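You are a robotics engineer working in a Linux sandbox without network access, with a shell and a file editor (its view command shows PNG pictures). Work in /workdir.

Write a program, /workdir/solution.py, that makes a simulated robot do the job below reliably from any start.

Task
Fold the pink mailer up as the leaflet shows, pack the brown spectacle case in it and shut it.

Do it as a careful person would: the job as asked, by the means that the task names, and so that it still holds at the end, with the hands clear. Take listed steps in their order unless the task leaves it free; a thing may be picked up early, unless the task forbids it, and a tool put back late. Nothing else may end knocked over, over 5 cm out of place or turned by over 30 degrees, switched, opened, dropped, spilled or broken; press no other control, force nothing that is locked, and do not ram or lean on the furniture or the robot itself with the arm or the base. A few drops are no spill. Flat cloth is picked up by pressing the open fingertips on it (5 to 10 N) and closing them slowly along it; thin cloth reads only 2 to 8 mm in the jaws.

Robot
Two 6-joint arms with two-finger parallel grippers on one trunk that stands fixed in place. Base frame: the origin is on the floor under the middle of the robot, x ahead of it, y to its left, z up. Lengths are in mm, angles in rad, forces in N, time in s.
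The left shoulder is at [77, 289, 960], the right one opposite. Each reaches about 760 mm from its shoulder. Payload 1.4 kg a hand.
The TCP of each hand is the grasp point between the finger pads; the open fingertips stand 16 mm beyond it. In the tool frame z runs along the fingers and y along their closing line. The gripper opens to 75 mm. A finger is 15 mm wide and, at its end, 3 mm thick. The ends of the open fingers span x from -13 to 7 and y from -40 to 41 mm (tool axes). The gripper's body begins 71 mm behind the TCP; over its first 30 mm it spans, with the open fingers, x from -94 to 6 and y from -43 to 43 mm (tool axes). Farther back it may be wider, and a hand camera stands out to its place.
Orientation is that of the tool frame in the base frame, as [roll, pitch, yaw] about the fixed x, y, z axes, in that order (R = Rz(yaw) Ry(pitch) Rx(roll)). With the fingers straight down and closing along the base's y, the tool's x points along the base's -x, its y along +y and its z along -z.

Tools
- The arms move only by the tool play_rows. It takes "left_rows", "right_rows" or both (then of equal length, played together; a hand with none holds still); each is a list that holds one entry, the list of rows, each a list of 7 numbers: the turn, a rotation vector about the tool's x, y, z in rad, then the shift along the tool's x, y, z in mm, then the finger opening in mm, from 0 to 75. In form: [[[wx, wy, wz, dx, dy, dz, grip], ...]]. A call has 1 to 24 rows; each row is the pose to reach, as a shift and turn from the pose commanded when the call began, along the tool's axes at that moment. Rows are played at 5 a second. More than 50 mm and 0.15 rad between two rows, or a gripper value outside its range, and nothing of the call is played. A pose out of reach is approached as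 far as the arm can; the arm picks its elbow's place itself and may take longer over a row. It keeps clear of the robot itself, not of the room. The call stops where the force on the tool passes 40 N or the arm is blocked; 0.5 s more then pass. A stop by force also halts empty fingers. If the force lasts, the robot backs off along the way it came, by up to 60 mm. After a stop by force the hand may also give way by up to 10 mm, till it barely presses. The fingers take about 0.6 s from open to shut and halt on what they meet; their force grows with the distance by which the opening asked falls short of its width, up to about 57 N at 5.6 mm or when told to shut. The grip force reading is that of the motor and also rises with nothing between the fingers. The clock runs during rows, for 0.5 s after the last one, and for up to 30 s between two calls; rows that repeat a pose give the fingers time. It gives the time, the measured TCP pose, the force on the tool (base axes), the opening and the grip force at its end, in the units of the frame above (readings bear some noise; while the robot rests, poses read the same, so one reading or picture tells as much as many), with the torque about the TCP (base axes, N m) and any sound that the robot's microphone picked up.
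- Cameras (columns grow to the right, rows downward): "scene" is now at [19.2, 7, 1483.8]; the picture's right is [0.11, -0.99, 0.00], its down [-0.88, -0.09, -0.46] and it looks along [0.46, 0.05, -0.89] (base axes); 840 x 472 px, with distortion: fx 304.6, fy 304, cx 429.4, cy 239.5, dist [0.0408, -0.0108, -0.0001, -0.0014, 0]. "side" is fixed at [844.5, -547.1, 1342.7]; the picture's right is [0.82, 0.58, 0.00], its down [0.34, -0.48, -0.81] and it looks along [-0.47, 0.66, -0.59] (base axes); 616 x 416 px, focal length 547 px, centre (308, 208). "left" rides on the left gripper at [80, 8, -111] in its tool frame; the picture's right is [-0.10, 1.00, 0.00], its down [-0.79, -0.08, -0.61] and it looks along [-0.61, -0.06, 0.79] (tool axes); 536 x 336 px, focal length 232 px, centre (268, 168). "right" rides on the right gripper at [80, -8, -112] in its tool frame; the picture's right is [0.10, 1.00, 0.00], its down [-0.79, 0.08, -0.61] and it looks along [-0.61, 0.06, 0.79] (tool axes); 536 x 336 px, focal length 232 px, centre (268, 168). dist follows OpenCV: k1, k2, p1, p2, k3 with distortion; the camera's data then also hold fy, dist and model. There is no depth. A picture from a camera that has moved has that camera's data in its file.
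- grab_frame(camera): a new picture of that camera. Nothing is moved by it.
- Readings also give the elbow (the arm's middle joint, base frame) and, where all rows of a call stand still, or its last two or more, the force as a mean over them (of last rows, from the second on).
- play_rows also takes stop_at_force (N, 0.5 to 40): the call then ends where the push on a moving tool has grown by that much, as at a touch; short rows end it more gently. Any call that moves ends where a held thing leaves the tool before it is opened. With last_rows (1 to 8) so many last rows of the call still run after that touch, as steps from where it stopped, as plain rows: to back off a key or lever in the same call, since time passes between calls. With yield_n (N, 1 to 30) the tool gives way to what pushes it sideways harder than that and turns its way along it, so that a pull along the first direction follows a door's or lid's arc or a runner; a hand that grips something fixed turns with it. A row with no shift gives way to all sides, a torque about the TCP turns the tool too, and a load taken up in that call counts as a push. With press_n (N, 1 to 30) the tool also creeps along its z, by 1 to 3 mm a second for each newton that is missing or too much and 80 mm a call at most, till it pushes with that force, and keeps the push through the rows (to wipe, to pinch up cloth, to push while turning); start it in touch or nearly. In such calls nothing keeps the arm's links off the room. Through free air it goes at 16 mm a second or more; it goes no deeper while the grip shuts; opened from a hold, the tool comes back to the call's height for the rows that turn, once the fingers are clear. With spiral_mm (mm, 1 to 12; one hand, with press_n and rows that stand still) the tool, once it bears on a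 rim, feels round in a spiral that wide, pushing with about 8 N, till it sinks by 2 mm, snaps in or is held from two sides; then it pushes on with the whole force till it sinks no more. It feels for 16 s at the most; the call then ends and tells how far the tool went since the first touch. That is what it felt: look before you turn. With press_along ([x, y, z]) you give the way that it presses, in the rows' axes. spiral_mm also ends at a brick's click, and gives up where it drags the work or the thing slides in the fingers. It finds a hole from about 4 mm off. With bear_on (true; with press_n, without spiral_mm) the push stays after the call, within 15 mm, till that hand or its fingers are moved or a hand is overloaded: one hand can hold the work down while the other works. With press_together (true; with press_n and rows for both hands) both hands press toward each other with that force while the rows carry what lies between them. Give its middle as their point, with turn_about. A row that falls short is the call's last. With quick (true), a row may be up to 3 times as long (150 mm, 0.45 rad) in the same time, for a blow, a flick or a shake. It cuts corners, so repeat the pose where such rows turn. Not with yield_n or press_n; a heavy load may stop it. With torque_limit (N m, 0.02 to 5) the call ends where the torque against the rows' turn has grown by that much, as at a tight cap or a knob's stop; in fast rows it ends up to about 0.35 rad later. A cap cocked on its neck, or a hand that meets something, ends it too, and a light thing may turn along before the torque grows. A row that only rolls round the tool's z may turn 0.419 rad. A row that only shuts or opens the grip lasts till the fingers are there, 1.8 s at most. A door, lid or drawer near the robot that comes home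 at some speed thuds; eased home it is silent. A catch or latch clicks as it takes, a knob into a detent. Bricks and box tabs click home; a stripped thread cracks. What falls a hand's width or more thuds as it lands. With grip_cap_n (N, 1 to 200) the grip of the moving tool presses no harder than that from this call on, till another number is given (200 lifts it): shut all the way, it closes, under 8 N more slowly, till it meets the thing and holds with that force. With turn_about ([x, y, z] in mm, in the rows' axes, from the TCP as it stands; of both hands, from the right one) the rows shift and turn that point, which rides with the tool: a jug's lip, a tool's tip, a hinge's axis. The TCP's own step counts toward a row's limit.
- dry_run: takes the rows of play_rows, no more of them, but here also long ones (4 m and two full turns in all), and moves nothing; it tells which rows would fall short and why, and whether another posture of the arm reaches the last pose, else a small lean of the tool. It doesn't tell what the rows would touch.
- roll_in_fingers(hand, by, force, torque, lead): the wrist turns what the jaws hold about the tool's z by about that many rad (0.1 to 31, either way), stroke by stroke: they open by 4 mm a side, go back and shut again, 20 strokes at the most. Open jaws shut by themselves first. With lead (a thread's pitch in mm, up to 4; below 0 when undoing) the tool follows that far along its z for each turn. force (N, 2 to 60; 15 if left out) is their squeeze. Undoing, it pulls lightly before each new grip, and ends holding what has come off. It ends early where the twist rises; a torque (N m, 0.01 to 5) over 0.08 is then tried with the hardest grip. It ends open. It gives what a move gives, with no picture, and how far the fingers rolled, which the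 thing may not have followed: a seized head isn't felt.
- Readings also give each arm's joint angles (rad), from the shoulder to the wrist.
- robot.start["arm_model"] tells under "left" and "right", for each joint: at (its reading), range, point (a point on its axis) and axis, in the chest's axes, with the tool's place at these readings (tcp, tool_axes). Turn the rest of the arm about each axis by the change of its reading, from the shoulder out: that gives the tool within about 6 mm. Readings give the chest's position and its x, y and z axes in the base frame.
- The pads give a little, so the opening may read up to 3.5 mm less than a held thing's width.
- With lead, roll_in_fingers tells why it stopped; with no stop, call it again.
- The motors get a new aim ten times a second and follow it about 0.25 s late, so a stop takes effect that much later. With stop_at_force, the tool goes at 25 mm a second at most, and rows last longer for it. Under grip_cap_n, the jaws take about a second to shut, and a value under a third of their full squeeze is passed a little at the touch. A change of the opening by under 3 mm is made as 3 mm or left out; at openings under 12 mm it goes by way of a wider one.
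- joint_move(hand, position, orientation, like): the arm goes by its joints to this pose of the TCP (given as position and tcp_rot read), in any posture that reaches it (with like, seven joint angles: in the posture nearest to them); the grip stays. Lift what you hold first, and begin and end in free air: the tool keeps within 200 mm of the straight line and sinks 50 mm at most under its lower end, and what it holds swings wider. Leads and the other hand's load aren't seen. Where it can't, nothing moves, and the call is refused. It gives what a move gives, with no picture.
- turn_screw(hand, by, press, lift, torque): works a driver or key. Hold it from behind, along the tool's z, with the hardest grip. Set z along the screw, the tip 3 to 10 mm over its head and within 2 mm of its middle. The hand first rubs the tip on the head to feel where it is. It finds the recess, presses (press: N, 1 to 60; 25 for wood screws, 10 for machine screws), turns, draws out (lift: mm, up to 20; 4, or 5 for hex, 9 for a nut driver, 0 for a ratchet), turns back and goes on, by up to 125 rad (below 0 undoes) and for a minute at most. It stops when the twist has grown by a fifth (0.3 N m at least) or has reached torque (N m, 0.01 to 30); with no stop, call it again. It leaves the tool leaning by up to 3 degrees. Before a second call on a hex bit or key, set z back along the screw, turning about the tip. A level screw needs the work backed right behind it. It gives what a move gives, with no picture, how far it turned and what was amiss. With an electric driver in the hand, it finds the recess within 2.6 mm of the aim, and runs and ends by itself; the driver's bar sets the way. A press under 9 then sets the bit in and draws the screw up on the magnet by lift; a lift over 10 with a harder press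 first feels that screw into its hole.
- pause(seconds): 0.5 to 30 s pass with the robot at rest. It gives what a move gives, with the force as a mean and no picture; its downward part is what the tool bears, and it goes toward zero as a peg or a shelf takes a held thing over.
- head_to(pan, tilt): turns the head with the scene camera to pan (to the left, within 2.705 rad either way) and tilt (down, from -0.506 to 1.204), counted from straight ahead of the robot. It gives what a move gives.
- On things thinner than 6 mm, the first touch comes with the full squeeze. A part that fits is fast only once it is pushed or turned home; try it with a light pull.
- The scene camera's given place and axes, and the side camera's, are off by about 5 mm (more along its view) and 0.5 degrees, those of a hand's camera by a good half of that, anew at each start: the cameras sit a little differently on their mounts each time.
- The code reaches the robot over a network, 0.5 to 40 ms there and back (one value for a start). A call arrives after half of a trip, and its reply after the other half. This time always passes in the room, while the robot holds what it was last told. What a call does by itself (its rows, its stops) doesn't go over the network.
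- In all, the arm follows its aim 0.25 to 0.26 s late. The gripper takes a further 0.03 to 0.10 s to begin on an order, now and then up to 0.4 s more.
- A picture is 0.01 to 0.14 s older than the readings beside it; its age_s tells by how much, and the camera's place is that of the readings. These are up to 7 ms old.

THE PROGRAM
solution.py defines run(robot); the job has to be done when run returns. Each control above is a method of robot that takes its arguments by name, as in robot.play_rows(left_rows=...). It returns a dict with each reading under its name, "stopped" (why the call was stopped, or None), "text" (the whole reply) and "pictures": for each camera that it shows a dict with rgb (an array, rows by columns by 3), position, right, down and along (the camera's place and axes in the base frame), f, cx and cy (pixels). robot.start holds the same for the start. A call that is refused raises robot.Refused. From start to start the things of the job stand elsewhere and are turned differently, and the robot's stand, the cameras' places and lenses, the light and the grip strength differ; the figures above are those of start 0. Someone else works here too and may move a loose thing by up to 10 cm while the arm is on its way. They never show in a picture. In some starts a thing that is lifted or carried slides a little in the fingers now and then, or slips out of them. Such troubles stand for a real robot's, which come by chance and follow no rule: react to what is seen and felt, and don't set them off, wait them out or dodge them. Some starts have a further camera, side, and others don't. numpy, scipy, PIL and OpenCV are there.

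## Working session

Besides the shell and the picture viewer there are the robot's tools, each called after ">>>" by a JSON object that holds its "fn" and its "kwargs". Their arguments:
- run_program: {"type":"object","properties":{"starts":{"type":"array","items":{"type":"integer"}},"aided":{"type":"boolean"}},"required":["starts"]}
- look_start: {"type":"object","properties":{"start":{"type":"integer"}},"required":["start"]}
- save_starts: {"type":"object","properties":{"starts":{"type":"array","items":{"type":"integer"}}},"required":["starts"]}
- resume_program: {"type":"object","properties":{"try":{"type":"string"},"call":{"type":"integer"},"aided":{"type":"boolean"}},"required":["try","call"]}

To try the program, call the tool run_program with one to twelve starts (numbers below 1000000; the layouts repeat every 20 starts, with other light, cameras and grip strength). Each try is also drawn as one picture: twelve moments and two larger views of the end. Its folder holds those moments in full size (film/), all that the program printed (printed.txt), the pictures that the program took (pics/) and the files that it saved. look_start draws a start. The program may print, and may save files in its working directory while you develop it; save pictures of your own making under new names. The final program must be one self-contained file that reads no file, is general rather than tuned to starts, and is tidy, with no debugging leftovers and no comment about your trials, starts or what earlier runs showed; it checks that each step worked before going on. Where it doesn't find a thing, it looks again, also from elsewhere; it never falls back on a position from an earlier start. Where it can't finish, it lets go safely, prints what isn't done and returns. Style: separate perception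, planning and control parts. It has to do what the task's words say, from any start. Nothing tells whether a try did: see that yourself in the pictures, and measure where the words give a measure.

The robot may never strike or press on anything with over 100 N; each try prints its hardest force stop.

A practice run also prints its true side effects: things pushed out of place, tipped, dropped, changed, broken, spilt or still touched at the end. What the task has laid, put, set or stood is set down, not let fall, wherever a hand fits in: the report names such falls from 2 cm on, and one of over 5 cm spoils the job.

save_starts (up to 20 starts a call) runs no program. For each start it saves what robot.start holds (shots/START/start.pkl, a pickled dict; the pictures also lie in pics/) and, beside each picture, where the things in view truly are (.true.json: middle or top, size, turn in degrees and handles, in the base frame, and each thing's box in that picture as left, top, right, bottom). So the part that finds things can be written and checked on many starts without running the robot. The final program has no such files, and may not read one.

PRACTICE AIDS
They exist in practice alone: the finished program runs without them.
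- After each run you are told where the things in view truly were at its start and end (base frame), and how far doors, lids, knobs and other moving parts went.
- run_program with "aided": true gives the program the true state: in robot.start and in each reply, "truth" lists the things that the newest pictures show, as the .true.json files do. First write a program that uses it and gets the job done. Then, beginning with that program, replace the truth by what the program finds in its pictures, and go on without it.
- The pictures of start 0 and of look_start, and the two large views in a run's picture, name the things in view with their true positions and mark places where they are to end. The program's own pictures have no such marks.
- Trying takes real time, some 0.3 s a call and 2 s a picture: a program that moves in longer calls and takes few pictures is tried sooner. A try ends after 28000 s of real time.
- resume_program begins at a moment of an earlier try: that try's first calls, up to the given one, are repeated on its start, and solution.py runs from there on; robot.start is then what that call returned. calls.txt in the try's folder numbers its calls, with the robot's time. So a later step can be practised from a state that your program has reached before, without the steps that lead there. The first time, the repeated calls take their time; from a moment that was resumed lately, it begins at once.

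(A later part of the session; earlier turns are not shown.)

```bash
cd /workdir; ./brief 102 | grep -v '~~' | cut -c1-150 | head -330
```

```text
=== /workdir/runs/102_start20
    calibrated [8, 8] 1.36
    case [616 -113] 7 goal [630 -279] [606.0, -123.0, 756.0] -175.0 0
    case [621 -281] 3 goal [630 -279] [608.0, -292.0, 756.0] -178.0 0
1@61 412,38,-78 [0 0 0]    
2@80 slide blank 1 423,-11,-71 [0 0 -1]    
3@97 lift side flap left 1 425,-14,-70 [0 3 0] LI=18   
4@114 lift side flap right 1 424,-9,-71 [0 -5 1] RI=21   
5@135 lift front wall 1 429,-9,-70 [1 1 5] front=23   
6@156 scoop back wall 1 429,-8,-70 [0 0 0] front=17 back=44   
7@184 raise back wall 1 430,-14,-73 [-3 5 -2] back=80 LBE=-9 LW=-6 RBE=-9   ERR LW+6
8@214 raise front wall 1 430,-15,-73 [0 1 0] front=88 LFE=-36 RFE=-36   
9@250 fold ears left 1 430,-16,-73 [0 0 0] front=80 back=71 LFE=88 LBE=81   
10@286 fold ears right 1 429,-16,-73 [0 0 0] front=76 back=67 RFE=83 RBE=80   
11@318 crease side wall right 1 430,-16,-73 [0 0 0] RI=12 RO=29 RT=44   
12@336 square walls 1 423,-17,-73 [1 -1 -6] front=86 back=80   
    !! t637 ['stopped in row 1 (right hand): the held thing left the tool; ']
    !! t656 ['heard: click, click']
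13@381 close side wall right 1 424,-17,-72 [1 0 1] back=88 RO=90 RT=82 RI=97 RFE=90 RBE=90   
14@421 crease side wall left 1 429,-16,-74 [-2 1 5] LI=13 LO=28 LT=8   ERR LFE-7
    close_side_wall: the left wall isn't in the jaws
15@450 close side wall left 1 406,-48,-78 [-5 24 -32] LO=50 LI=10 LBE=85  0.69 
16@454 404,-47,-78 [0 -2 -2]    ERR lid+4
17@465 shift tray 1 424,-28,-70 [0 7 -4]    ERR LFE-8
    close_side_wall: the left wall isn't in the jaws
18@494 close side wall left 2 397,-58,-75 [-5 19 -35]    ERR LFE-8
19@498 396,-57,-75 [0 -1 -1]   0.69 
20@509 shift tray 1 423,-24,-70 [0 3 -4]    ERR LFE-6
    close_side_wall: the left wall isn't in the jaws
21@538 close side wall left 3 395,-53,-75 [-5 19 -36]    ERR lid+4
22@542 396,-52,-74 [1 -1 1]    ERR tuck+8 LFE-8
23@553 shift tray 1 421,-29,-71 [-1 7 -7]    ERR LFE-7
    close_side_wall: the left wall isn't in the jaws
24@582 close side wall left 4 395,-58,-75 [-5 19 -34]    
25@586 395,-57,-75 [0 -1 0]   0.69 ERR LFE-93
26@597 shift tray 1 423,-24,-71 [-1 4 -3]    
    close_side_wall: the left wall isn't in the jaws
27@626 close side wall left 5 423,-33,-73 [-2 8 -3]   0.69 ERR LFE-8
    TROUBLE the step 'close side wall left' doesn't succeed
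=== /workdir/runs/102_start22
    calibrated [7, 6] 0.9
    case [574 -141] 118 goal [630 -279] [575.0, -129.0, 756.0] -60.0 0
    case [622 -282] 4 goal [630 -279] [628.0, -269.0, 756.0] 5.0 0
1@62 289,98,-10 [0 0 -3]    
2@81 slide blank 1 400,2,-48 [0 -1 -2]    
3@100 slide blank 2 427,-17,-66 [0 -1 -1]    
4@116 lift side flap left 1 427,-19,-66 [0 2 -1] LI=18   
5@133 lift side flap right 1 425,-12,-67 [-1 -7 0] RI=20   
6@154 lift front wall 1 433,-10,-66 [2 1 9] front=23   
7@175 scoop back wall 1 435,-10,-66 [-1 1 1] front=17 back=47   
8@205 raise back wall 1 434,-14,-70 [-3 4 -2] back=80 LBE=-25 RBE=-9   ERR LBE+16
9@235 raise front wall 1 439,-15,-67 [2 2 4] front=87 LBE=-9 LFE=-36 RFE=-36   
10@271 fold ears left 1 438,-15,-67 [0 1 0] front=81 back=72 LFE=88 LBE=80   
11@307 fold ears right 1 438,-16,-67 [0 0 -1] front=75 back=67 RFE=79 RBE=81   
12@339 crease side wall right 1 438,-16,-67 [0 0 0] RI=13 RO=27 RT=44   
13@357 square walls 1 436,-16,-67 [1 -1 -2] front=87 back=81 RO=19   
    !! t703 ['heard: click, click']
14@399 close side wall right 1 436,-15,-65 [2 0 1] back=87 RO=90 RT=83 RI=96 RFE=90 RBE=90   ERR LFE-6
    !! t750 ['stopped in row 1 (left hand): the held thing left the tool; ']
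15@450 crease side wall left 1 438,-15,-65 [0 1 2] LI=7 LO=23 LT=49   
    !! t842 ['heard: click, click']
16@495 close side wall left 1 443,-17,-65 [0 4 4] LO=89 LT=90 LI=89 LBE=90   
    case [623 -282] 4 [628.0, -269.0, 756.0] 5.0
    !! t886 ['the right forearm leant on something, up to 7 N']
    !! t887 ['the right forearm leant on something, up to 14 N']
    !! t890 ['the right forearm leant on something, up to 10 N']
17@514 pack case 1 447,-18,-64 [1 2 3]   0.64 
    packed [-4 19 19] -5 seen [-2 19 -7]
18@525 shift tray 1 396,-1,-87 [0 1 -2]    
    packed [-4 19 19] -6 seen [-3 20 -6]
19@539 bend wings 1 394,-2,-85 [1 1 -2] LW=40 RW=42   
    packed [-4 20 19] -6 seen [-4 21 -7]
20@566 double wing left 1 395,-8,-84 [2 6 1] LW=92   
    packed [-6 20 19] -6 seen [-6 20 -7]
21@593 double wing right 1 398,-7,-85 [-1 0 3] RW=95   
    packed [-6 21 19] -6 seen [-5 22 -6]
22@608 bend tuck 1 402,-7,-86 [-2 1 5] tuck=32  0.66 
    packed [-5 19 19] -5 seen [-7 20 -5]
23@618 crease lid 1 400,-7,-86 [0 -1 -2] lid=39   
24@643 fold tuck 1 399,-6,-87 [-1 -1 -1] tuck=65   
25@671 shut lid 1 397,-6,-88 [-1 0 -2] lid=85 tuck=94   ERR lid+6 tuck+11 LW-51 RW+24
=== /workdir/runs/102_start23
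    calibrated [8, 8] 0.77
    case [561 -25] 53 goal [630 -279] [563.0, -41.0, 756.0] -128.0 0
    case [628 -282] 3 goal [630 -279] [621.0, -301.0, 756.0] -179.0 0
1@60 275,100,-38 [0 3 0]    
2@79 slide blank 1 393,18,-61 [0 1 3]    
3@98 slide blank 2 426,-12,-69 [0 1 3]    
4@115 lift side flap left 1 426,-20,-70 [-1 8 -2] LI=19   
5@132 lift side flap right 1 424,-14,-70 [-1 -7 0] RI=20   
6@153 lift front wall 1 428,-14,-69 [2 2 4] front=21   
7@174 scoop back wall 1 428,-15,-69 [0 1 0] front=15 back=43   
    !! t357 ['stopped in row 2 (right hand): the force on the tool passed its limit at 40 N (the readings are from after the stop); ']
    raise_back_wall: stopped in row 2 (right hand): the force on the tool passed its limit at 40 N (the readings are from after the stop); 
8@193 raise back wall 1 395,-50,-48 [21 21 -43] back=50   
9@197 395,-50,-48 [0 0 -1]    
10@227 raise back wall 2 393,-55,-51 [-3 1 -5] back=79 LBE=-9 RBE=-9   ERR tuck+52
11@257 raise front wall 1 393,-55,-51 [0 1 0] front=88 LFE=-38 RFE=-37   ERR tuck+37
12@268 shift tray 1 422,-23,-70 [0 1 -4] back=76   
13@304 fold ears left 1 422,-22,-70 [0 0 0] front=80 back=71 LFE=88 LBE=83   
14@340 fold ears right 1 421,-23,-70 [0 1 0] back=66 RFE=80 RBE=80   ERR tuck-9
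15@372 crease side wall right 1 421,-23,-71 [0 0 0] RI=14 RO=26 RT=46   
16@390 square walls 1 418,-24,-70 [1 0 -4] front=89 back=81 RO=19   
    !! t756 ['heard: click, click']
17@431 close side wall right 1 420,-25,-69 [1 2 2] front=86 back=87 RO=90 RT=83 RI=96 RFE=90 RBE=90   ERR front+4
    !! t803 ['stopped in row 1 (left hand): the held thing left the tool; ']
18@474 crease side wall left 1 424,-27,-70 [-1 3 4] LI=12 LO=28 LT=10   
    close_side_wall: the left wall isn't in the jaws
19@503 close side wall left 1 428,-34,-70 [0 7 1] LO=49   
    close_side_wall: the left wall isn't in the jaws
20@532 close side wall left 2 399,-59,-77 [-8 14 -36]    ERR back-4 lid+5
21@536 401,-58,-77 [1 -1 2]    ERR LBE-6
22@547 shift tray 1 421,-21,-70 [0 -1 -4]    ERR LFE-6
    close_side_wall: the left wall isn't in the jaws
23@576 close side wall left 3 393,-43,-76 [-6 12 -34]    
24@580 394,-42,-76 [1 -1 0]    
25@591 shift tray 1 425,-18,-69 [1 -1 1]    
    close_side_wall: the left wall isn't in the jaws
26@620 close side wall left 4 426,-25,-70 [-1 7 -2]    
    close_side_wall: the left wall isn't in the jaws
27@649 close side wall left 5 399,-53,-78 [-8 16 -35]    
28@653 400,-52,-78 [1 0 1]    
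29@664 shift tray 1 424,-22,-70 [0 2 -2]    ERR LW-6
    TROUBLE the step 'close side wall left' doesn't succeed
=== /workdir/runs/102_start25
    calibrated [8, 7] 0.85
    case [660 -23] -24 goal [630 -209] [672.0, -19.0, 756.0] -26.0 0
    case [624 -214] 8 goal [630 -209] [637.0, -210.0, 756.0] 9.0 0
1@60 360,109,-60 [0 2 2]    
2@79 slide blank 1 420,61,-71 [0 1 3]    
3@96 lift side flap left 1 420,59,-71 [0 2 -1] LI=20   
4@113 lift side flap right 1 419,59,-71 [0 -1 -1] RI=16   
5@134 lift front wall 1 427,60,-69 [2 1 7] front=22   
6@155 scoop back wall 1 427,59,-70 [-1 1 0] front=16 back=44   
    !! t326 ['stopped in row 2 (right hand): the force on the tool passed its limit at 40 N (the readings are from after the stop); ']
    raise_back_wall: stopped in row 2 (right hand): the force on the tool passed its limit at 40 N (the readings are from after the stop); 
7@174 raise back wall 1 377,28,-38 [32 12 -58] LW=-3   
8@178 376,27,-38 [0 0 -2]    
9@208 raise back wall 2 380,26,-42 [-4 4 2] back=81 LBE=-7 RBE=-7   
10@238 raise front wall 1 381,26,-42 [0 1 0] front=89 LFE=-37 RFE=-36   ERR tuck+51
11@249 shift tray 1 427,50,-70 [0 1 2] back=78   
12@285 fold ears left 1 427,50,-70 [0 0 -1] front=78 back=71 LFE=86 LBE=83   
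13@321 fold ears right 1 426,50,-70 [0 0 0] back=68 RFE=80 RBE=81   
14@353 crease side wall right 1 427,49,-70 [0 1 0] RI=7 RO=25 RT=50   
15@371 square walls 1 423,48,-70 [1 0 -3] front=89 back=81 RO=18   
    !! t739 ['heard: click, click']
16@413 close side wall right 1 425,48,-68 [1 1 2] back=87 RO=90 RT=82 RI=97 RFE=90 RBE=90   
    !! t787 ['stopped in row 1 (left hand): the held thing left the tool; ']
    !! t797 ['stopped in row 1 (left hand): the held thing left the tool; ']
    !! t826 ["right hand out of reach, : row 1 (row 1: the arm can't take that pose from this posture; short by 0.0 mm and 0.07 rad)"]
    crease_side_wall: a hand fell short of its place
17@464 crease side wall left 1 418,44,-71 [-3 1 -8] LI=7 LO=21 LT=52   
    !! t884 ['heard: click, click']
18@509 close side wall left 1 425,36,-72 [0 9 4] LO=89 LT=87 LI=92 LFE=90 LBE=90   ERR LW-7
    case [624 -213] 9 [637.0, -210.0, 756.0] 9.0
    !! t928 ['the right forearm leant on something, up to 7 N']
    !! t929 ['the right forearm leant on something, up to 5 N']
    !! t932 ['the right forearm leant on something, up to 4 N']
19@528 pack case 1 425,36,-72 [0 0 0]    
    packed [-13 8 19] -2 seen [-11 10 -2]
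    !! t944 ['the right forearm leant on something, up to 5 N']
    !! t948 ["right hand out of reach, : row 1 (row 1: the arm can't take that pose from this posture; short by 0.0 mm and 0.052 rad)"]
    centre_case: a hand fell short of its place
20@542 centre case 1 416,30,-72 [0 3 -10]    
    packed [-6 1 19] 1 seen [-3 2 0]
21@553 shift tray 1 405,29,-84 [1 1 -1]    
    packed [-7 3 19] 2 seen [-6 4 1]
22@567 bend wings 1 405,28,-84 [0 1 0] LW=41 RW=41   
    packed [-7 3 19] 2 seen [-7 3 2]
23@594 double wing left 1 404,25,-83 [2 3 -1] LW=94   
    packed [-8 3 19] 2 seen [-7 6 1]
24@621 double wing right 1 404,29,-85 [-3 -4 0] RW=92   
    packed [-7 4 19] 3 seen [-6 6 2]
25@636 bend tuck 1 414,29,-85 [0 0 10] tuck=31   ERR tuck+10
    packed [-7 0 19] 3 seen [-6 3 2]
26@646 crease lid 1 415,29,-85 [0 0 0] lid=39   
27@671 fold tuck 1 417,31,-85 [0 -2 2] tuck=63   
28@699 shut lid 1 414,33,-86 [-2 -1 -2] lid=86 tuck=94   ERR lid+5 tuck-7
=== /workdir/runs/102_start26
    calibrated [8, 8] 0.85
    case [632 86] -31 goal [630 -174] [625.0, 82.0, 756.0] -34.0 0
    case [530 -58] -37 goal [630 -174] [520.0, -64.0, 758.0] -38.0 1
    case [626 -178] 11 goal [630 -174] [617.0, -181.0, 756.0] 10.0 0
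1@73 384,158,-52 [0 1 0]    
2@92 slide blank 1 427,95,-68 [0 0 1]    
3@109 lift side flap left 1 427,92,-67 [0 3 -1] LI=20   
4@126 lift side flap right 1 427,96,-68 [0 -4 1] RI=20   
5@147 lift front wall 1 443,103,-65 [2 0 18] front=23   
6@168 scoop back wall 1 445,101,-66 [-1 2 0] front=18 back=46   
7@198 raise back wall 1 447,94,-70 [-4 7 -1] back=81 LBE=-24 LW=-3 RBE=-8   ERR LBE+16
8@227 raise front wall 1 450,92,-69 [1 3 2] front=86 LBE=-8 LFE=-36 RFE=-36   
9@238 shift tray 1 421,82,-70 [0 1 -5]    
10@274 fold ears left 1 420,83,-70 [0 -1 -1] front=73 back=72 LFE=88 LBE=82   
11@310 fold ears right 1 420,82,-70 [0 1 0] back=68 RFE=84 RBE=80   ERR tuck+8 LW+8 RW+7
12@342 crease side wall right 1 420,82,-70 [0 0 0] RI=8 RO=26 RT=49   ERR tuck+7 LW+7
13@360 square walls 1 413,81,-69 [1 -1 -6] front=86 back=81 RO=23   
    !! t721 ['heard: click, click']
14@402 close side wall right 1 415,82,-68 [1 0 2] back=87 RO=90 RT=82 RI=97 RFE=90 RBE=90   
15@444 crease side wall left 1 415,83,-69 [0 0 0] LI=5 LO=24 LT=48   
    !! t848 ['heard: click, click']
16@489 close side wall left 1 420,77,-69 [0 7 3] LO=89 LT=88 LI=92 LBE=90   ERR LO-7 LI-53 LFE-7 LBE-7
    case [626 -177] 11 [617.0, -181.0, 756.0] 10.0
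    !! t893 ['the right forearm leant on something, up to 5 N']
    !! t894 ['the right forearm leant on something, up to 5 N']
17@508 pack case 1 420,76,-70 [-1 1 -1]    
    packed [-3 7 19] -1 seen [0 7 0]
18@519 shift tray 1 412,59,-82 [1 1 -1]    
    packed [-3 7 19] -1 seen [-2 10 0]
19@533 bend wings 1 409,59,-82 [1 0 -3] LW=41 RW=41   
    packed [-3 8 19] -1 seen [-2 10 0]
20@560 double wing left 1 409,54,-80 [1 5 -1] LW=94   
    packed [-3 10 19] -1 seen [-3 11 -1]
21@587 double wing right 1 380,75,-101 [-21 -26 -25] RW=49   
22@591 380,75,-101 [0 0 1]    
    packed [-2 12 19] 0 seen [-6 13 0]
23@602 shift tray 1 408,58,-82 [1 1 -5]    
    packed [-2 11 19] 0 seen [-3 14 -1]
24@629 double wing right 2 408,62,-84 [-1 -4 0] RW=91   
    packed [-3 12 19] 0 seen [-2 16 1]
25@644 bend tuck 1 408,61,-84 [0 1 0] tuck=32   ERR LW+8
    packed [-2 10 19] 0 seen [-4 14 0]
26@654 crease lid 1 404,61,-85 [-2 0 -5] lid=39   
27@679 fold tuck 1 401,61,-85 [1 0 -2] tuck=68   
28@707 shut lid 1 397,59,-85 [0 1 -4] lid=83 tuck=96   
29@716 press lid 1 397,59,-85 [0 0 0] lid=91 tuck=88   ERR RW+24
=== /workdir/runs/102_start27
    calibrated [8, 8] 0.85
    case [657 -156] -75 goal [630 -279] [655.0, -174.0, 756.0] -77.0 0
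    case [561 -185] -75 goal [630 -279] [558.0, -199.0, 756.0] -77.0 0
    case [626 -282] 1 goal [630 -279] [622.0, -293.0, 756.0] 0.0 0
1@69 418,1,-11 [0 2 -2]    
2@88 slide blank 1 436,-25,-55 [0 1 0]    
3@107 slide blank 2 430,-22,-68 [0 1 0]    
4@123 lift side flap left 1 430,-23,-68 [0 1 0] LI=17   
5@140 lift side flap right 1 428,-18,-69 [-1 -6 0] RI=20   
6@161 lift front wall 1 441,-18,-67 [2 5 12] front=24   
7@182 scoop back wall 1 440,-18,-67 [0 0 -1] front=18 back=44   
8@212 raise back wall 1 392,-74,-62 [5 32 -66] back=75 LBE=-8 LW=-7 RBE=-8   
9@216 391,-75,-62 [0 0 -1]    
10@245 raise front wall 1 391,-74,-62 [0 0 0] front=88 LFE=-37 RFE=-34   
11@256 shift tray 1 421,-22,-70 [0 0 -4]    
12@292 fold ears left 1 421,-21,-70 [0 0 0] front=80 back=70 LFE=89 LBE=82   
13@328 fold ears right 1 421,-22,-70 [0 1 -1] RFE=81 RBE=80   
    !! t636 ['stopped in row 1 (right hand): the held thing left the tool; ']
14@363 crease side wall right 1 419,-19,-70 [0 -3 -1] RI=12 RO=27 RT=45   
15@381 square walls 1 416,-20,-70 [1 0 -3] front=88 back=80 RO=22   
    !! t743 ['heard: click, click']
16@423 close side wall right 1 418,-22,-68 [1 2 1] back=87 RO=90 RT=81 RI=98 RFE=90 RBE=90   
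    !! t790 ['stopped in row 1 (left hand): the held thing left the tool; ']
    !! t799 ['stopped in row 1 (left hand): the held thing left the tool; ']
17@475 crease side wall left 1 420,-25,-69 [-1 4 1] LI=7 LO=24 LT=50   
    !! t886 ['heard: click, click']
18@520 close side wall left 1 424,-28,-70 [0 4 2] LO=89 LT=89 LI=90 LBE=90   
    case [627 -281] 1 [622.0, -293.0, 756.0] 0.0
    !! t927 ['the right forearm leant on something, up to 6 N']
    !! t928 ['the right forearm leant on something, up to 7 N']
    !! t931 ['the right forearm leant on something, up to 7 N']
19@539 pack case 1 426,-29,-70 [0 1 1]    
    packed [-1 11 19] -4 seen [2 11 -4]
20@550 shift tray 1 400,-1,-87 [0 1 2]    
    packed [-1 12 19] -3 seen [1 12 -4]
21@564 bend wings 1 400,-2,-87 [0 1 0] LW=41 RW=42   
    packed [-1 11 19] -4 seen [-1 12 -4]
22@591 double wing left 1 403,-5,-86 [1 3 2] LW=92 vs[1 2 4] 0.68 
    packed [-2 12 19] -3 seen [-1 11 -5]
23@618 double wing right 1 404,-6,-86 [-1 2 1] RW=91   
    packed [-3 12 19] -3 seen [-1 12 -4]
24@633 bend tuck 1 409,-6,-86 [0 0 5] tuck=33  0.66 
    packed [-3 11 19] -4 seen [-1 13 -4]
25@643 crease lid 1 408,-4,-88 [-2 -1 0] lid=38  0.68 
26@668 fold tuck 1 410,-2,-86 [2 -2 2] tuck=63  0.65 
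27@696 shut lid 1 407,-3,-87 [-1 1 -3] lid=84 tuck=95  0.69 ERR lid+4 tuck-8 RW+25
=== /workdir/runs/102_start28
    calibrated [8, 8] 0.82
    case [648 5] -87 goal [630 -259] [653.0, 0.0, 756.0] 94.0 0
    case [544 -57] -34 goal [630 -259] [546.0, -62.0, 758.0] 145.0 2
    case [623 -265] 4 goal [630 -259] [625.0, -268.0, 756.0] -177.0 0
1@73 392,87,-22 [0 2 -1]    
2@92 slide blank 1 419,14,-57 [0 0 1]    
3@111 slide blank 2 426,2,-67 [0 0 1]    
4@128 lift side flap left 1 427,1,-67 [0 1 0] LI=19   
5@145 lift side flap right 1 426,4,-67 [-1 -3 0] RI=21   
6@166 lift front wall 1 434,7,-66 [1 1 9] front=23   
7@187 scoop back wall 1 434,7,-67 [0 0 0] front=17 back=43   
8@217 raise back wall 1 437,3,-70 [-3 4 1] back=79 LBE=-18 RBE=-6   ERR LBE+13
9@247 raise front wall 1 439,2,-68 [1 1 2] front=88 LBE=-6 LFE=-38 RFE=-37   
10@283 fold ears left 1 437,2,-68 [0 0 -1] front=80 back=69 LFE=86 LBE=82   
11@319 fold ears right 1 437,2,-68 [0 0 0] front=76 back=66 RFE=81 RBE=80   
12@351 crease side wall right 1 438,2,-69 [0 0 0] RI=16 RO=26 RT=43   
13@369 square walls 1 434,0,-68 [1 0 -4] front=87 back=80 RO=20   
    !! t719 ['stopped in row 2 (right hand): the held thing left the tool; ']
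    !! t738 ['heard: click, click']
14@415 close side wall right 1 436,2,-67 [1 0 3] back=87 RO=90 RT=82 RI=97 RFE=90 RBE=90   
    !! t785 ['stopped in row 1 (left hand): the held thing left the tool; ']
    !! t787 ['stopped in row 1 (left hand): the held thing left the tool; ']
15@455 crease side wall left 1 437,0,-67 [0 2 1] LI=8 LO=26 LT=53   
    !! t852 ['stopped in row 1 (left hand): the held thing left the tool; ']
    !! t870 ['heard: click, click']
16@503 close side wall left 1 440,-1,-66 [0 3 2] LO=89 LT=90 LI=89 LFE=90 LBE=90   ERR LO-8 LI-57 LFE+10 LBE-6
    case [622 -264] 4 [625.0, -268.0, 756.0] -177.0
    !! t914 ['the right forearm leant on something, up to 7 N']
    !! t915 ['the right forearm leant on something, up to 11 N']
    !! t918 ['the right forearm leant on something, up to 8 N']
17@522 pack case 1 442,-3,-66 [0 2 1]    
    packed [-5 13 19] -5 seen [-3 14 -5]
18@533 shift tray 1 399,2,-87 [0 -1 1]    
    packed [-6 15 19] -3 seen [-6 16 -4]
19@547 bend wings 1 400,1,-87 [0 0 1] LW=42 RW=41   
    packed [-6 16 19] -3 seen [-6 16 -4]
20@574 double wing left 1 378,-25,-69 [18 26 -24] LW=49   
21@578 379,-26,-68 [0 1 1]    
    packed [-7 21 19] -6 seen [-6 21 -6]
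22@589 shift tray 1 400,-3,-87 [0 3 1]    
    packed [-8 19 19] -5 seen [-9 20 -6]
23@616 double wing left 2 399,-6,-86 [1 3 -1] LW=93   
    packed [-9 19 19] -6 seen [-10 21 -6]
24@643 double wing right 1 400,-6,-88 [-1 -1 1] RW=94   
    packed [-9 20 19] -5 seen [-9 22 -5]
25@658 bend tuck 1 404,-5,-88 [-1 0 4] tuck=32   
    packed [-9 18 19] -5 seen [-10 19 -4]
26@668 crease lid 1 419,-7,-88 [1 2 15] lid=31   
27@693 fold tuck 1 390,-9,-87 [1 1 -29] tuck=74   
28@721 shut lid 1 396,-7,-80 [7 -1 6] lid=23 tuck=71   
    packed [-10 20 19] -7 seen [-10 17 -4]
29@730 crease lid 2 396,-7,-79 [0 0 0] tuck=75   
    packed [-10 20 19] -7 seen [-9 17 -3]
30@739 crease lid 3 396,-8,-79 [0 1 1]    
    packed [-10 19 19] -6 seen [-10 17 -3]
    TROUBLE the step 'crease lid' doesn't succeed
=== /workdir/runs/102_start35
```

```bash
cd /workdir; ./brief 102_start35 | grep -v '~~' | cut -c1-150 | head -40; cat src/p9_main.py src/p7_job.py
```

```text
=== /workdir/runs/102_start35
    calibrated [8, 8] 0.77
    case [678 -73] -63 goal [630 -279] [670.0, -82.0, 756.0] 114.0 0
    case [543 -63] -37 goal [630 -279] [534.0, -69.0, 758.0] 140.0 2
    case [627 -275] 1 goal [630 -279] [619.0, -279.0, 756.0] 179.0 0
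1@72 383,59,-72 [0 1 1]    
2@91 slide blank 1 421,-7,-71 [0 0 0]    
3@108 lift side flap left 1 421,-7,-71 [0 0 0] LI=21   
4@125 lift side flap right 1 420,-2,-71 [-1 -5 0] RI=20   
5@146 lift front wall 1 420,2,-71 [1 -3 1] front=22   
6@167 scoop back wall 1 421,1,-70 [1 1 1] front=17 back=44   
7@197 raise back wall 1 374,-54,-65 [5 36 -64] back=76 LBE=-8 LW=-3 RBE=-8   
8@201 374,-54,-65 [0 0 0]    
9@230 raise front wall 1 374,-55,-65 [0 0 0] front=89 LFE=-38 RFE=-37   
10@241 shift tray 1 423,-22,-70 [0 1 -3]    
11@277 fold ears left 1 422,-21,-70 [0 -1 0] front=80 back=71 LFE=86 LBE=82   
12@313 fold ears right 1 422,-22,-70 [0 1 0] front=77 RFE=83 RBE=82   
13@345 crease side wall right 1 422,-22,-70 [0 0 0] RI=5 RO=26 RT=50   ERR tuck+7
14@363 square walls 1 421,-21,-70 [0 -1 -1] front=88 back=82   
    !! t718 ['heard: click, click']
15@404 close side wall right 1 422,-15,-68 [2 -6 3] back=87 RO=90 RT=82 RI=97 RFE=90 RBE=90   
    !! t767 ['stopped in row 1 (left hand): the held thing left the tool; ']
16@447 crease side wall left 1 427,-12,-69 [-1 0 5] LI=14 LO=32 LT=3   
    close_side_wall: the left wall isn't in the jaws
17@476 close side wall left 1 398,-44,-76 [-6 20 -39] LO=50 LBE=90   ERR lid+4 LBE-9
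18@480 398,-44,-75 [0 -1 0] LBE=85   
19@491 shift tray 1 426,-20,-69 [1 1 1]    ERR LFE-7 LW-6
    close_side_wall: the left wall isn't in the jaws
20@520 close side wall left 2 429,-31,-70 [-1 11 -1] front=86   ERR LW-7
    close_side_wall: the left wall isn't in the jaws
21@549 close side wall left 3 399,-61,-76 [-6 17 -39]    ERR lid+4
22@553 400,-60,-75 [1 -1 1]    ERR LW-6
23@564 shift tray 1 425,-22,-70 [0 2 -1]    ERR LW-6
    close_side_wall: the left wall isn't in the jaws
24@593 close side wall left 4 396,-53,-78 [-8 19 -38]    ERR back-4 lid+5
25@597 397,-52,-77 [1 -1 1]    ERR LFE-7
26@608 shift tray 1 420,-28,-70 [0 5 -8]    ERR lid+4
    close_side_wall: the left wall isn't in the jaws
27@637 close side wall left 5 388,-56,-77 [-7 16 -40]    
28@641 389,-55,-77 [1 0 1]    ERR LFE-8


class Task:
    """A step with its details, whether it is done, and how often it may be tried."""

    def __init__(self, done, tries, step, *details):
        self.done, self.tries, self.step, self.details = done, tries, step, details
        self.name = " ".join([*step.__name__.split("_"), *(word for word in details if isinstance(word, str))])


class Aid(Task):
    """A task that only prepares the next one, and is passed over when its tries are spent."""


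def wall_tasks(bench, work):
    angles = bench.angles
    if angles["back"] < 25:
        slack = 1 if lift_of(angles, "left") < 12 else 1.8
        yield Aid(is_near(bench.frame, work, 6 * slack, 18 * slack), 8, slide_blank, work)
        for side in SIDES:
            yield Task(lift_of(angles, side) > 13, 6, lift_side_flap, side)
    yield Task(angles["front"] > 13, 5, lift_front_wall)
    yield Task(angles["back"] > 30, 4, scoop_back_wall)
    eased = 18 * any(angles[ear] > 50 for ear in EAR_STANCES)
    yield Task(angles["back"] > 62 - eased, 4, raise_back_wall)
    yield Task(angles["front"] > 70 - eased, 4, raise_front_wall)


def side_tasks(bench, work):
    angles = bench.angles
    yield Aid(is_near(bench.frame, work, 8, 22), 2, shift_tray, work)
    for side in SIDES:
        enough = 50 if lift_of(angles, "right") > 65 else 66
        ears = [ear for ear in (f"{side} back ear", f"{side} front ear") if angles[ear] < enough]
        yield Task(not ears, 4, fold_ears, side, ears)
    for side in ("right", "left"):
        yield Task(lift_of(angles, side) > 65, 4, crease_side_wall, side)
        yield Aid(is_closed(angles, "right") or angles["back"] > 74 and angles["front"] > 82, 3, square_walls)
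        yield Task(is_closed(angles, side), 5, close_side_wall, side)


def packing_tasks(bench):
    angles, packing = bench.angles, packing_frame(bench.table)
    yield Task(bench.case is not None, 5, pack_case)
    yield Aid(abs(bench.case[0, 3]) < 8 or angles["right wing"] > 25, 2, centre_case)
    yield Aid(is_near(bench.frame, packing, 8, 22), 2, shift_tray, packing)
    yield Task(min(angles["left wing"], angles["right wing"]) > 28, 3, bend_wings)
    for side in SIDES:
        yield Task(angles[f"{side} wing"] > 80, 3, double_wing, side)
    yield Task(angles["tuck"] > 20, 3, bend_tuck)
    yield Task(False, 3, crease_lid)


def agenda(bench):
    """The tasks in the leaflet's order, as the mailer now stands."""
    angles, work = bench.angles, work_frame(bench.table)
    if not is_tray(angles):
        yield from wall_tasks(bench, work)
        yield from side_tasks(bench, work)
    if angles["lid"] < 25:
        yield from packing_tasks(bench)
    yield Task(angles["tuck"] > 50, 4, fold_tuck)
    yield Task(angles["lid"] > 68, 6, shut_lid)
    yield Task(angles["lid"] > 87, 3, press_lid)


def work_through(bench):
    """Does the first task that isn't done and looks at what came of it, till none is left."""
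    tries, aids = Counter(), Counter()
    while True:
        task = next((task for task in agenda(bench) if not task.done and aids[task.name] < task.tries), None)
        if task is None:
            return
        if isinstance(task, Aid):
            aids[task.name] += 1
        else:
            tries[task.name] += 1
            aids.clear()
        if tries[task.name] > task.tries:
            raise Trouble(f"the step '{task.name}' doesn't succeed")
        print('>>', task.name, tries[task.name] + aids[task.name])
        bench.attempt(task.step, *task.details)
        bench.look()


def do_job(bench):
    bench.survey()
    park_case(bench, apply(work_frame(bench.table), PARKING))
    bench.overlook()
    bench.look()
    work_through(bench)
    bench.rest(*SIDES)


# ------------------------------------------------------------------ hands and eyes together

ROOM = np.eye(4)
OTHER = {"left": "right", "right": "left"}
LOOKOUTS = {"left": 198, "right": -28}


class Bench:
    """The hands and cameras, with what is known about the mailer."""

    def __init__(self, robot):
        self.robot, self.hands = robot, Hands(robot)
        self.arms = self.hands.arms
        self.frame, self.table, self.case = None, None, None
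        self.angles = dict.fromkeys(NAMES[1:], 0.0)
        self.watching, self.entries = set(), {}
        self.scene = camera_pose(robot.start["pictures"]["scene"])
        self.table_colour = dict.fromkeys(["scene", *SIDES])

    def rest(self, *sides):
        self.watching -= set(sides)
        self.hands.swing(**{side: (rest_joints(self.arms[side]), OPEN) for side in sides})

    def peer(self, side, place):
        """A picture of a place by a hand's camera."""
        arm = self.arms[side]
        joints = lookout_joints(arm, place, bearing(arm.points[1] - place), 360, 190, 38)
        self.hands.swing(**{side: (joints, OPEN)})
        self.watching.add(side)
        return self.view(side)

    def lookout(self, side, aside=0):
        toward = heading(self.frame) + LOOKOUTS[side] + aside * SIDES[side]
        near = 150 if is_closed(self.angles, side) else 255
        return lookout_joints(self.arms[side], apply(self.frame, [0, 25, 50]), toward, 420, near, 44)

    def withdraw(self, aside=0):
        """The hands go to where their cameras overlook the mailer."""
        goals = {side: (self.lookout(side, aside), OPEN) for side in SIDES}
        try:
            self.hands.swing(**goals)
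        except Trouble:
            self.hands.back_off()
            self.rest(*SIDES)
            self.hands.swing(**{side: (self.lookout(side, aside + 12), OPEN) for side in SIDES})
        self.watching = set(SIDES)

    def view(self, camera):
        """A new picture, with the hands masked out."""
        self.shot = self.robot.grab_frame(camera=camera)
        place = (self.scene if camera == "scene"
                 else self.arms[camera].true_camera(self.hands.joints(camera)))
        view = View(self.shot["pictures"][camera], place, self.table_colour[camera])
        self.table_colour[camera] = view.table_colour
        for side in SIDES:
            width = self.hands.width(side)
            for part in (finger_corners(1, width), finger_corners(-1, width), PALM, CAMERA_BODY):
                if side != camera or part is not CAMERA_BODY:
                    view.hide(apply(self.hands.tool(side), part))
        return view

    def sight(self, side, frame, seed):
        """A hand's camera looks at the flat blank from many postures."""
        sightings = []
        for joints in survey_joints(self.arms[side], frame, seed):
            try:
                self.hands.swing(**{side: (joints, OPEN)})
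            except Trouble:
                continue
            view = self.view(side)
            guess, _ = find_blank(view, heading(frame) + np.arange(-12, 13, 3))
            fit = Fit([view], guess, {}, [4, 4, 4, 15, 15, 15], reaches=(24, 16, 8, 4, 2.5))
            if fit.share > 0.65:
                sightings.append(Sighting(self.hands.joints(side), view, fit))
        self.rest(side)
        return sightings

    def overlook(self):
        """With the hands out of the way, the scene camera finds the flat blank."""
        self.rest(*SIDES)
        scene = self.view("scene")
        self.frame = Fit([scene], find_blank(scene)[0], self.angles, [0.01, 0.01, 4, 10, 10, 0.01]).frame
        return scene

    def survey(self):
        """Learns the errors of the arms and cameras from views of the blank, which has to lie still."""
        self.overlook()
        for seed in range(4):
            frame = self.frame
            sightings = {side: self.sight(side, frame, seed) for side in SIDES}
            scene = self.overlook()
            if is_near(self.frame, frame, 2, 5) and min(map(len, sightings.values())) > 4 - seed:
                frame, miss = calibrate(self.arms, sightings, frame)
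                print('calibrated', [len(s) for s in sightings.values()], round(miss, 2))
                if miss < 1.6 + 0.5 * seed:
                    scene.slack = np.array([0.5, 0.5, 0.5, 6, 6, 8])
                    self.scene = scene.camera = Fit([scene], frame, {}, np.full(6, 0.01)).cameras[0]
                    self.frame, self.table = frame, find_table(scene, frame)
                    return
        raise Trouble("the flat mailer can't be made out")

    def look(self):
        """Takes the hands off and finds the mailer anew; again if it has moved far or isn't made out."""
        for aside in (0, 0, 12, 24):
            self.withdraw(aside)
            views = [self.view(camera) for camera in (*SIDES, "scene")]
            for view in views:
                view.slack = np.array([0.2, 0.2, 0.2, 1.5, 1.5, 1.5])
            former, shape = self.frame, self.estimate(views)
            self.frame = shape.frame
            if shape.share > 0.55 - aside / 100 and is_near(shape.frame, former, 15, 35):
                self.angles = shape.angles
                if is_tray(self.angles) and self.angles["lid"] < 25:
                    self.case = find_packed_case(views, self.frame)
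                return
        raise Trouble("the mailer can't be made out")

    def estimate(self, views):
        return find_mailer(views, self.frame, self.angles)

    def approach(self, frame=None, **ways):
        """Each hand named goes by its joints to a way in free air."""
        if self.watching - set(ways):
            self.rest(*self.watching - set(ways))
        self.watching, goals = set(), {}
        for side, way in ways.items():
            arm, tool = self.arms[side], (self.frame if frame is None else frame) @ way.tool
            goals[side] = (arm.reach(tool, way.point, arm.home), way.opening)
        self.hands.swing(**goals)

    def move(self, side, ways, **options):
        self.hands.follow(self.frame, {side: ways}, **options)

    def reaches(self, side, way, tolerance, **options):
        """Moves a hand to a way and tells whether it has got there."""
        self.move(side, [way], **options)
        rep(self, side, 'reach', way.point, cams=())
        return np.linalg.norm(self.here(side, way.point).place() - way.place()) < tolerance

    def move_both(self, **paths):
        self.hands.follow(self.frame, paths)

    def drive(self, most=14, **paths):
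        self.hands.drive(self.frame, paths, most=most)

    def chase(self, **paths):
        self.hands.chase(self.frame, paths)

    def hold(self, side, ways):
        self.approach(**{side: ways[0]})
        self.move(side, ways[1:])
        self.entries[side] = ways[:-1]

    def here(self, side, point=TIP):
        """The way that a hand has truly come to."""
        return Way(inverse(self.frame) @ self.hands.tool(side), self.hands.opening[side], point)

    def leave(self, side):
        """The hand stops pushing, lifts a little and goes out by the way that it came."""
        way = self.here(side)
        self.move(side, [way, way.raised(30)])
        self.move(side, [self.entries[side][0].raised(10)])

    def rise(self, height, *sides):
        """The hands stop pushing and go straight up from where they are."""
        here = {side: Way(self.hands.tool(side)) for side in sides}
        self.hands.follow(ROOM, {side: [way, way.raised(height)] for side, way in here.items()})

    def attempt(self, step, *details):
        """Does a step; returns whether it ran to its end, and else frees the hands."""
        try:
            step(self, *details)
            return True
        except Trouble as trouble:
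            print(f"{step.__name__}: {trouble}")
            self.hands.back_off()
            return False
```

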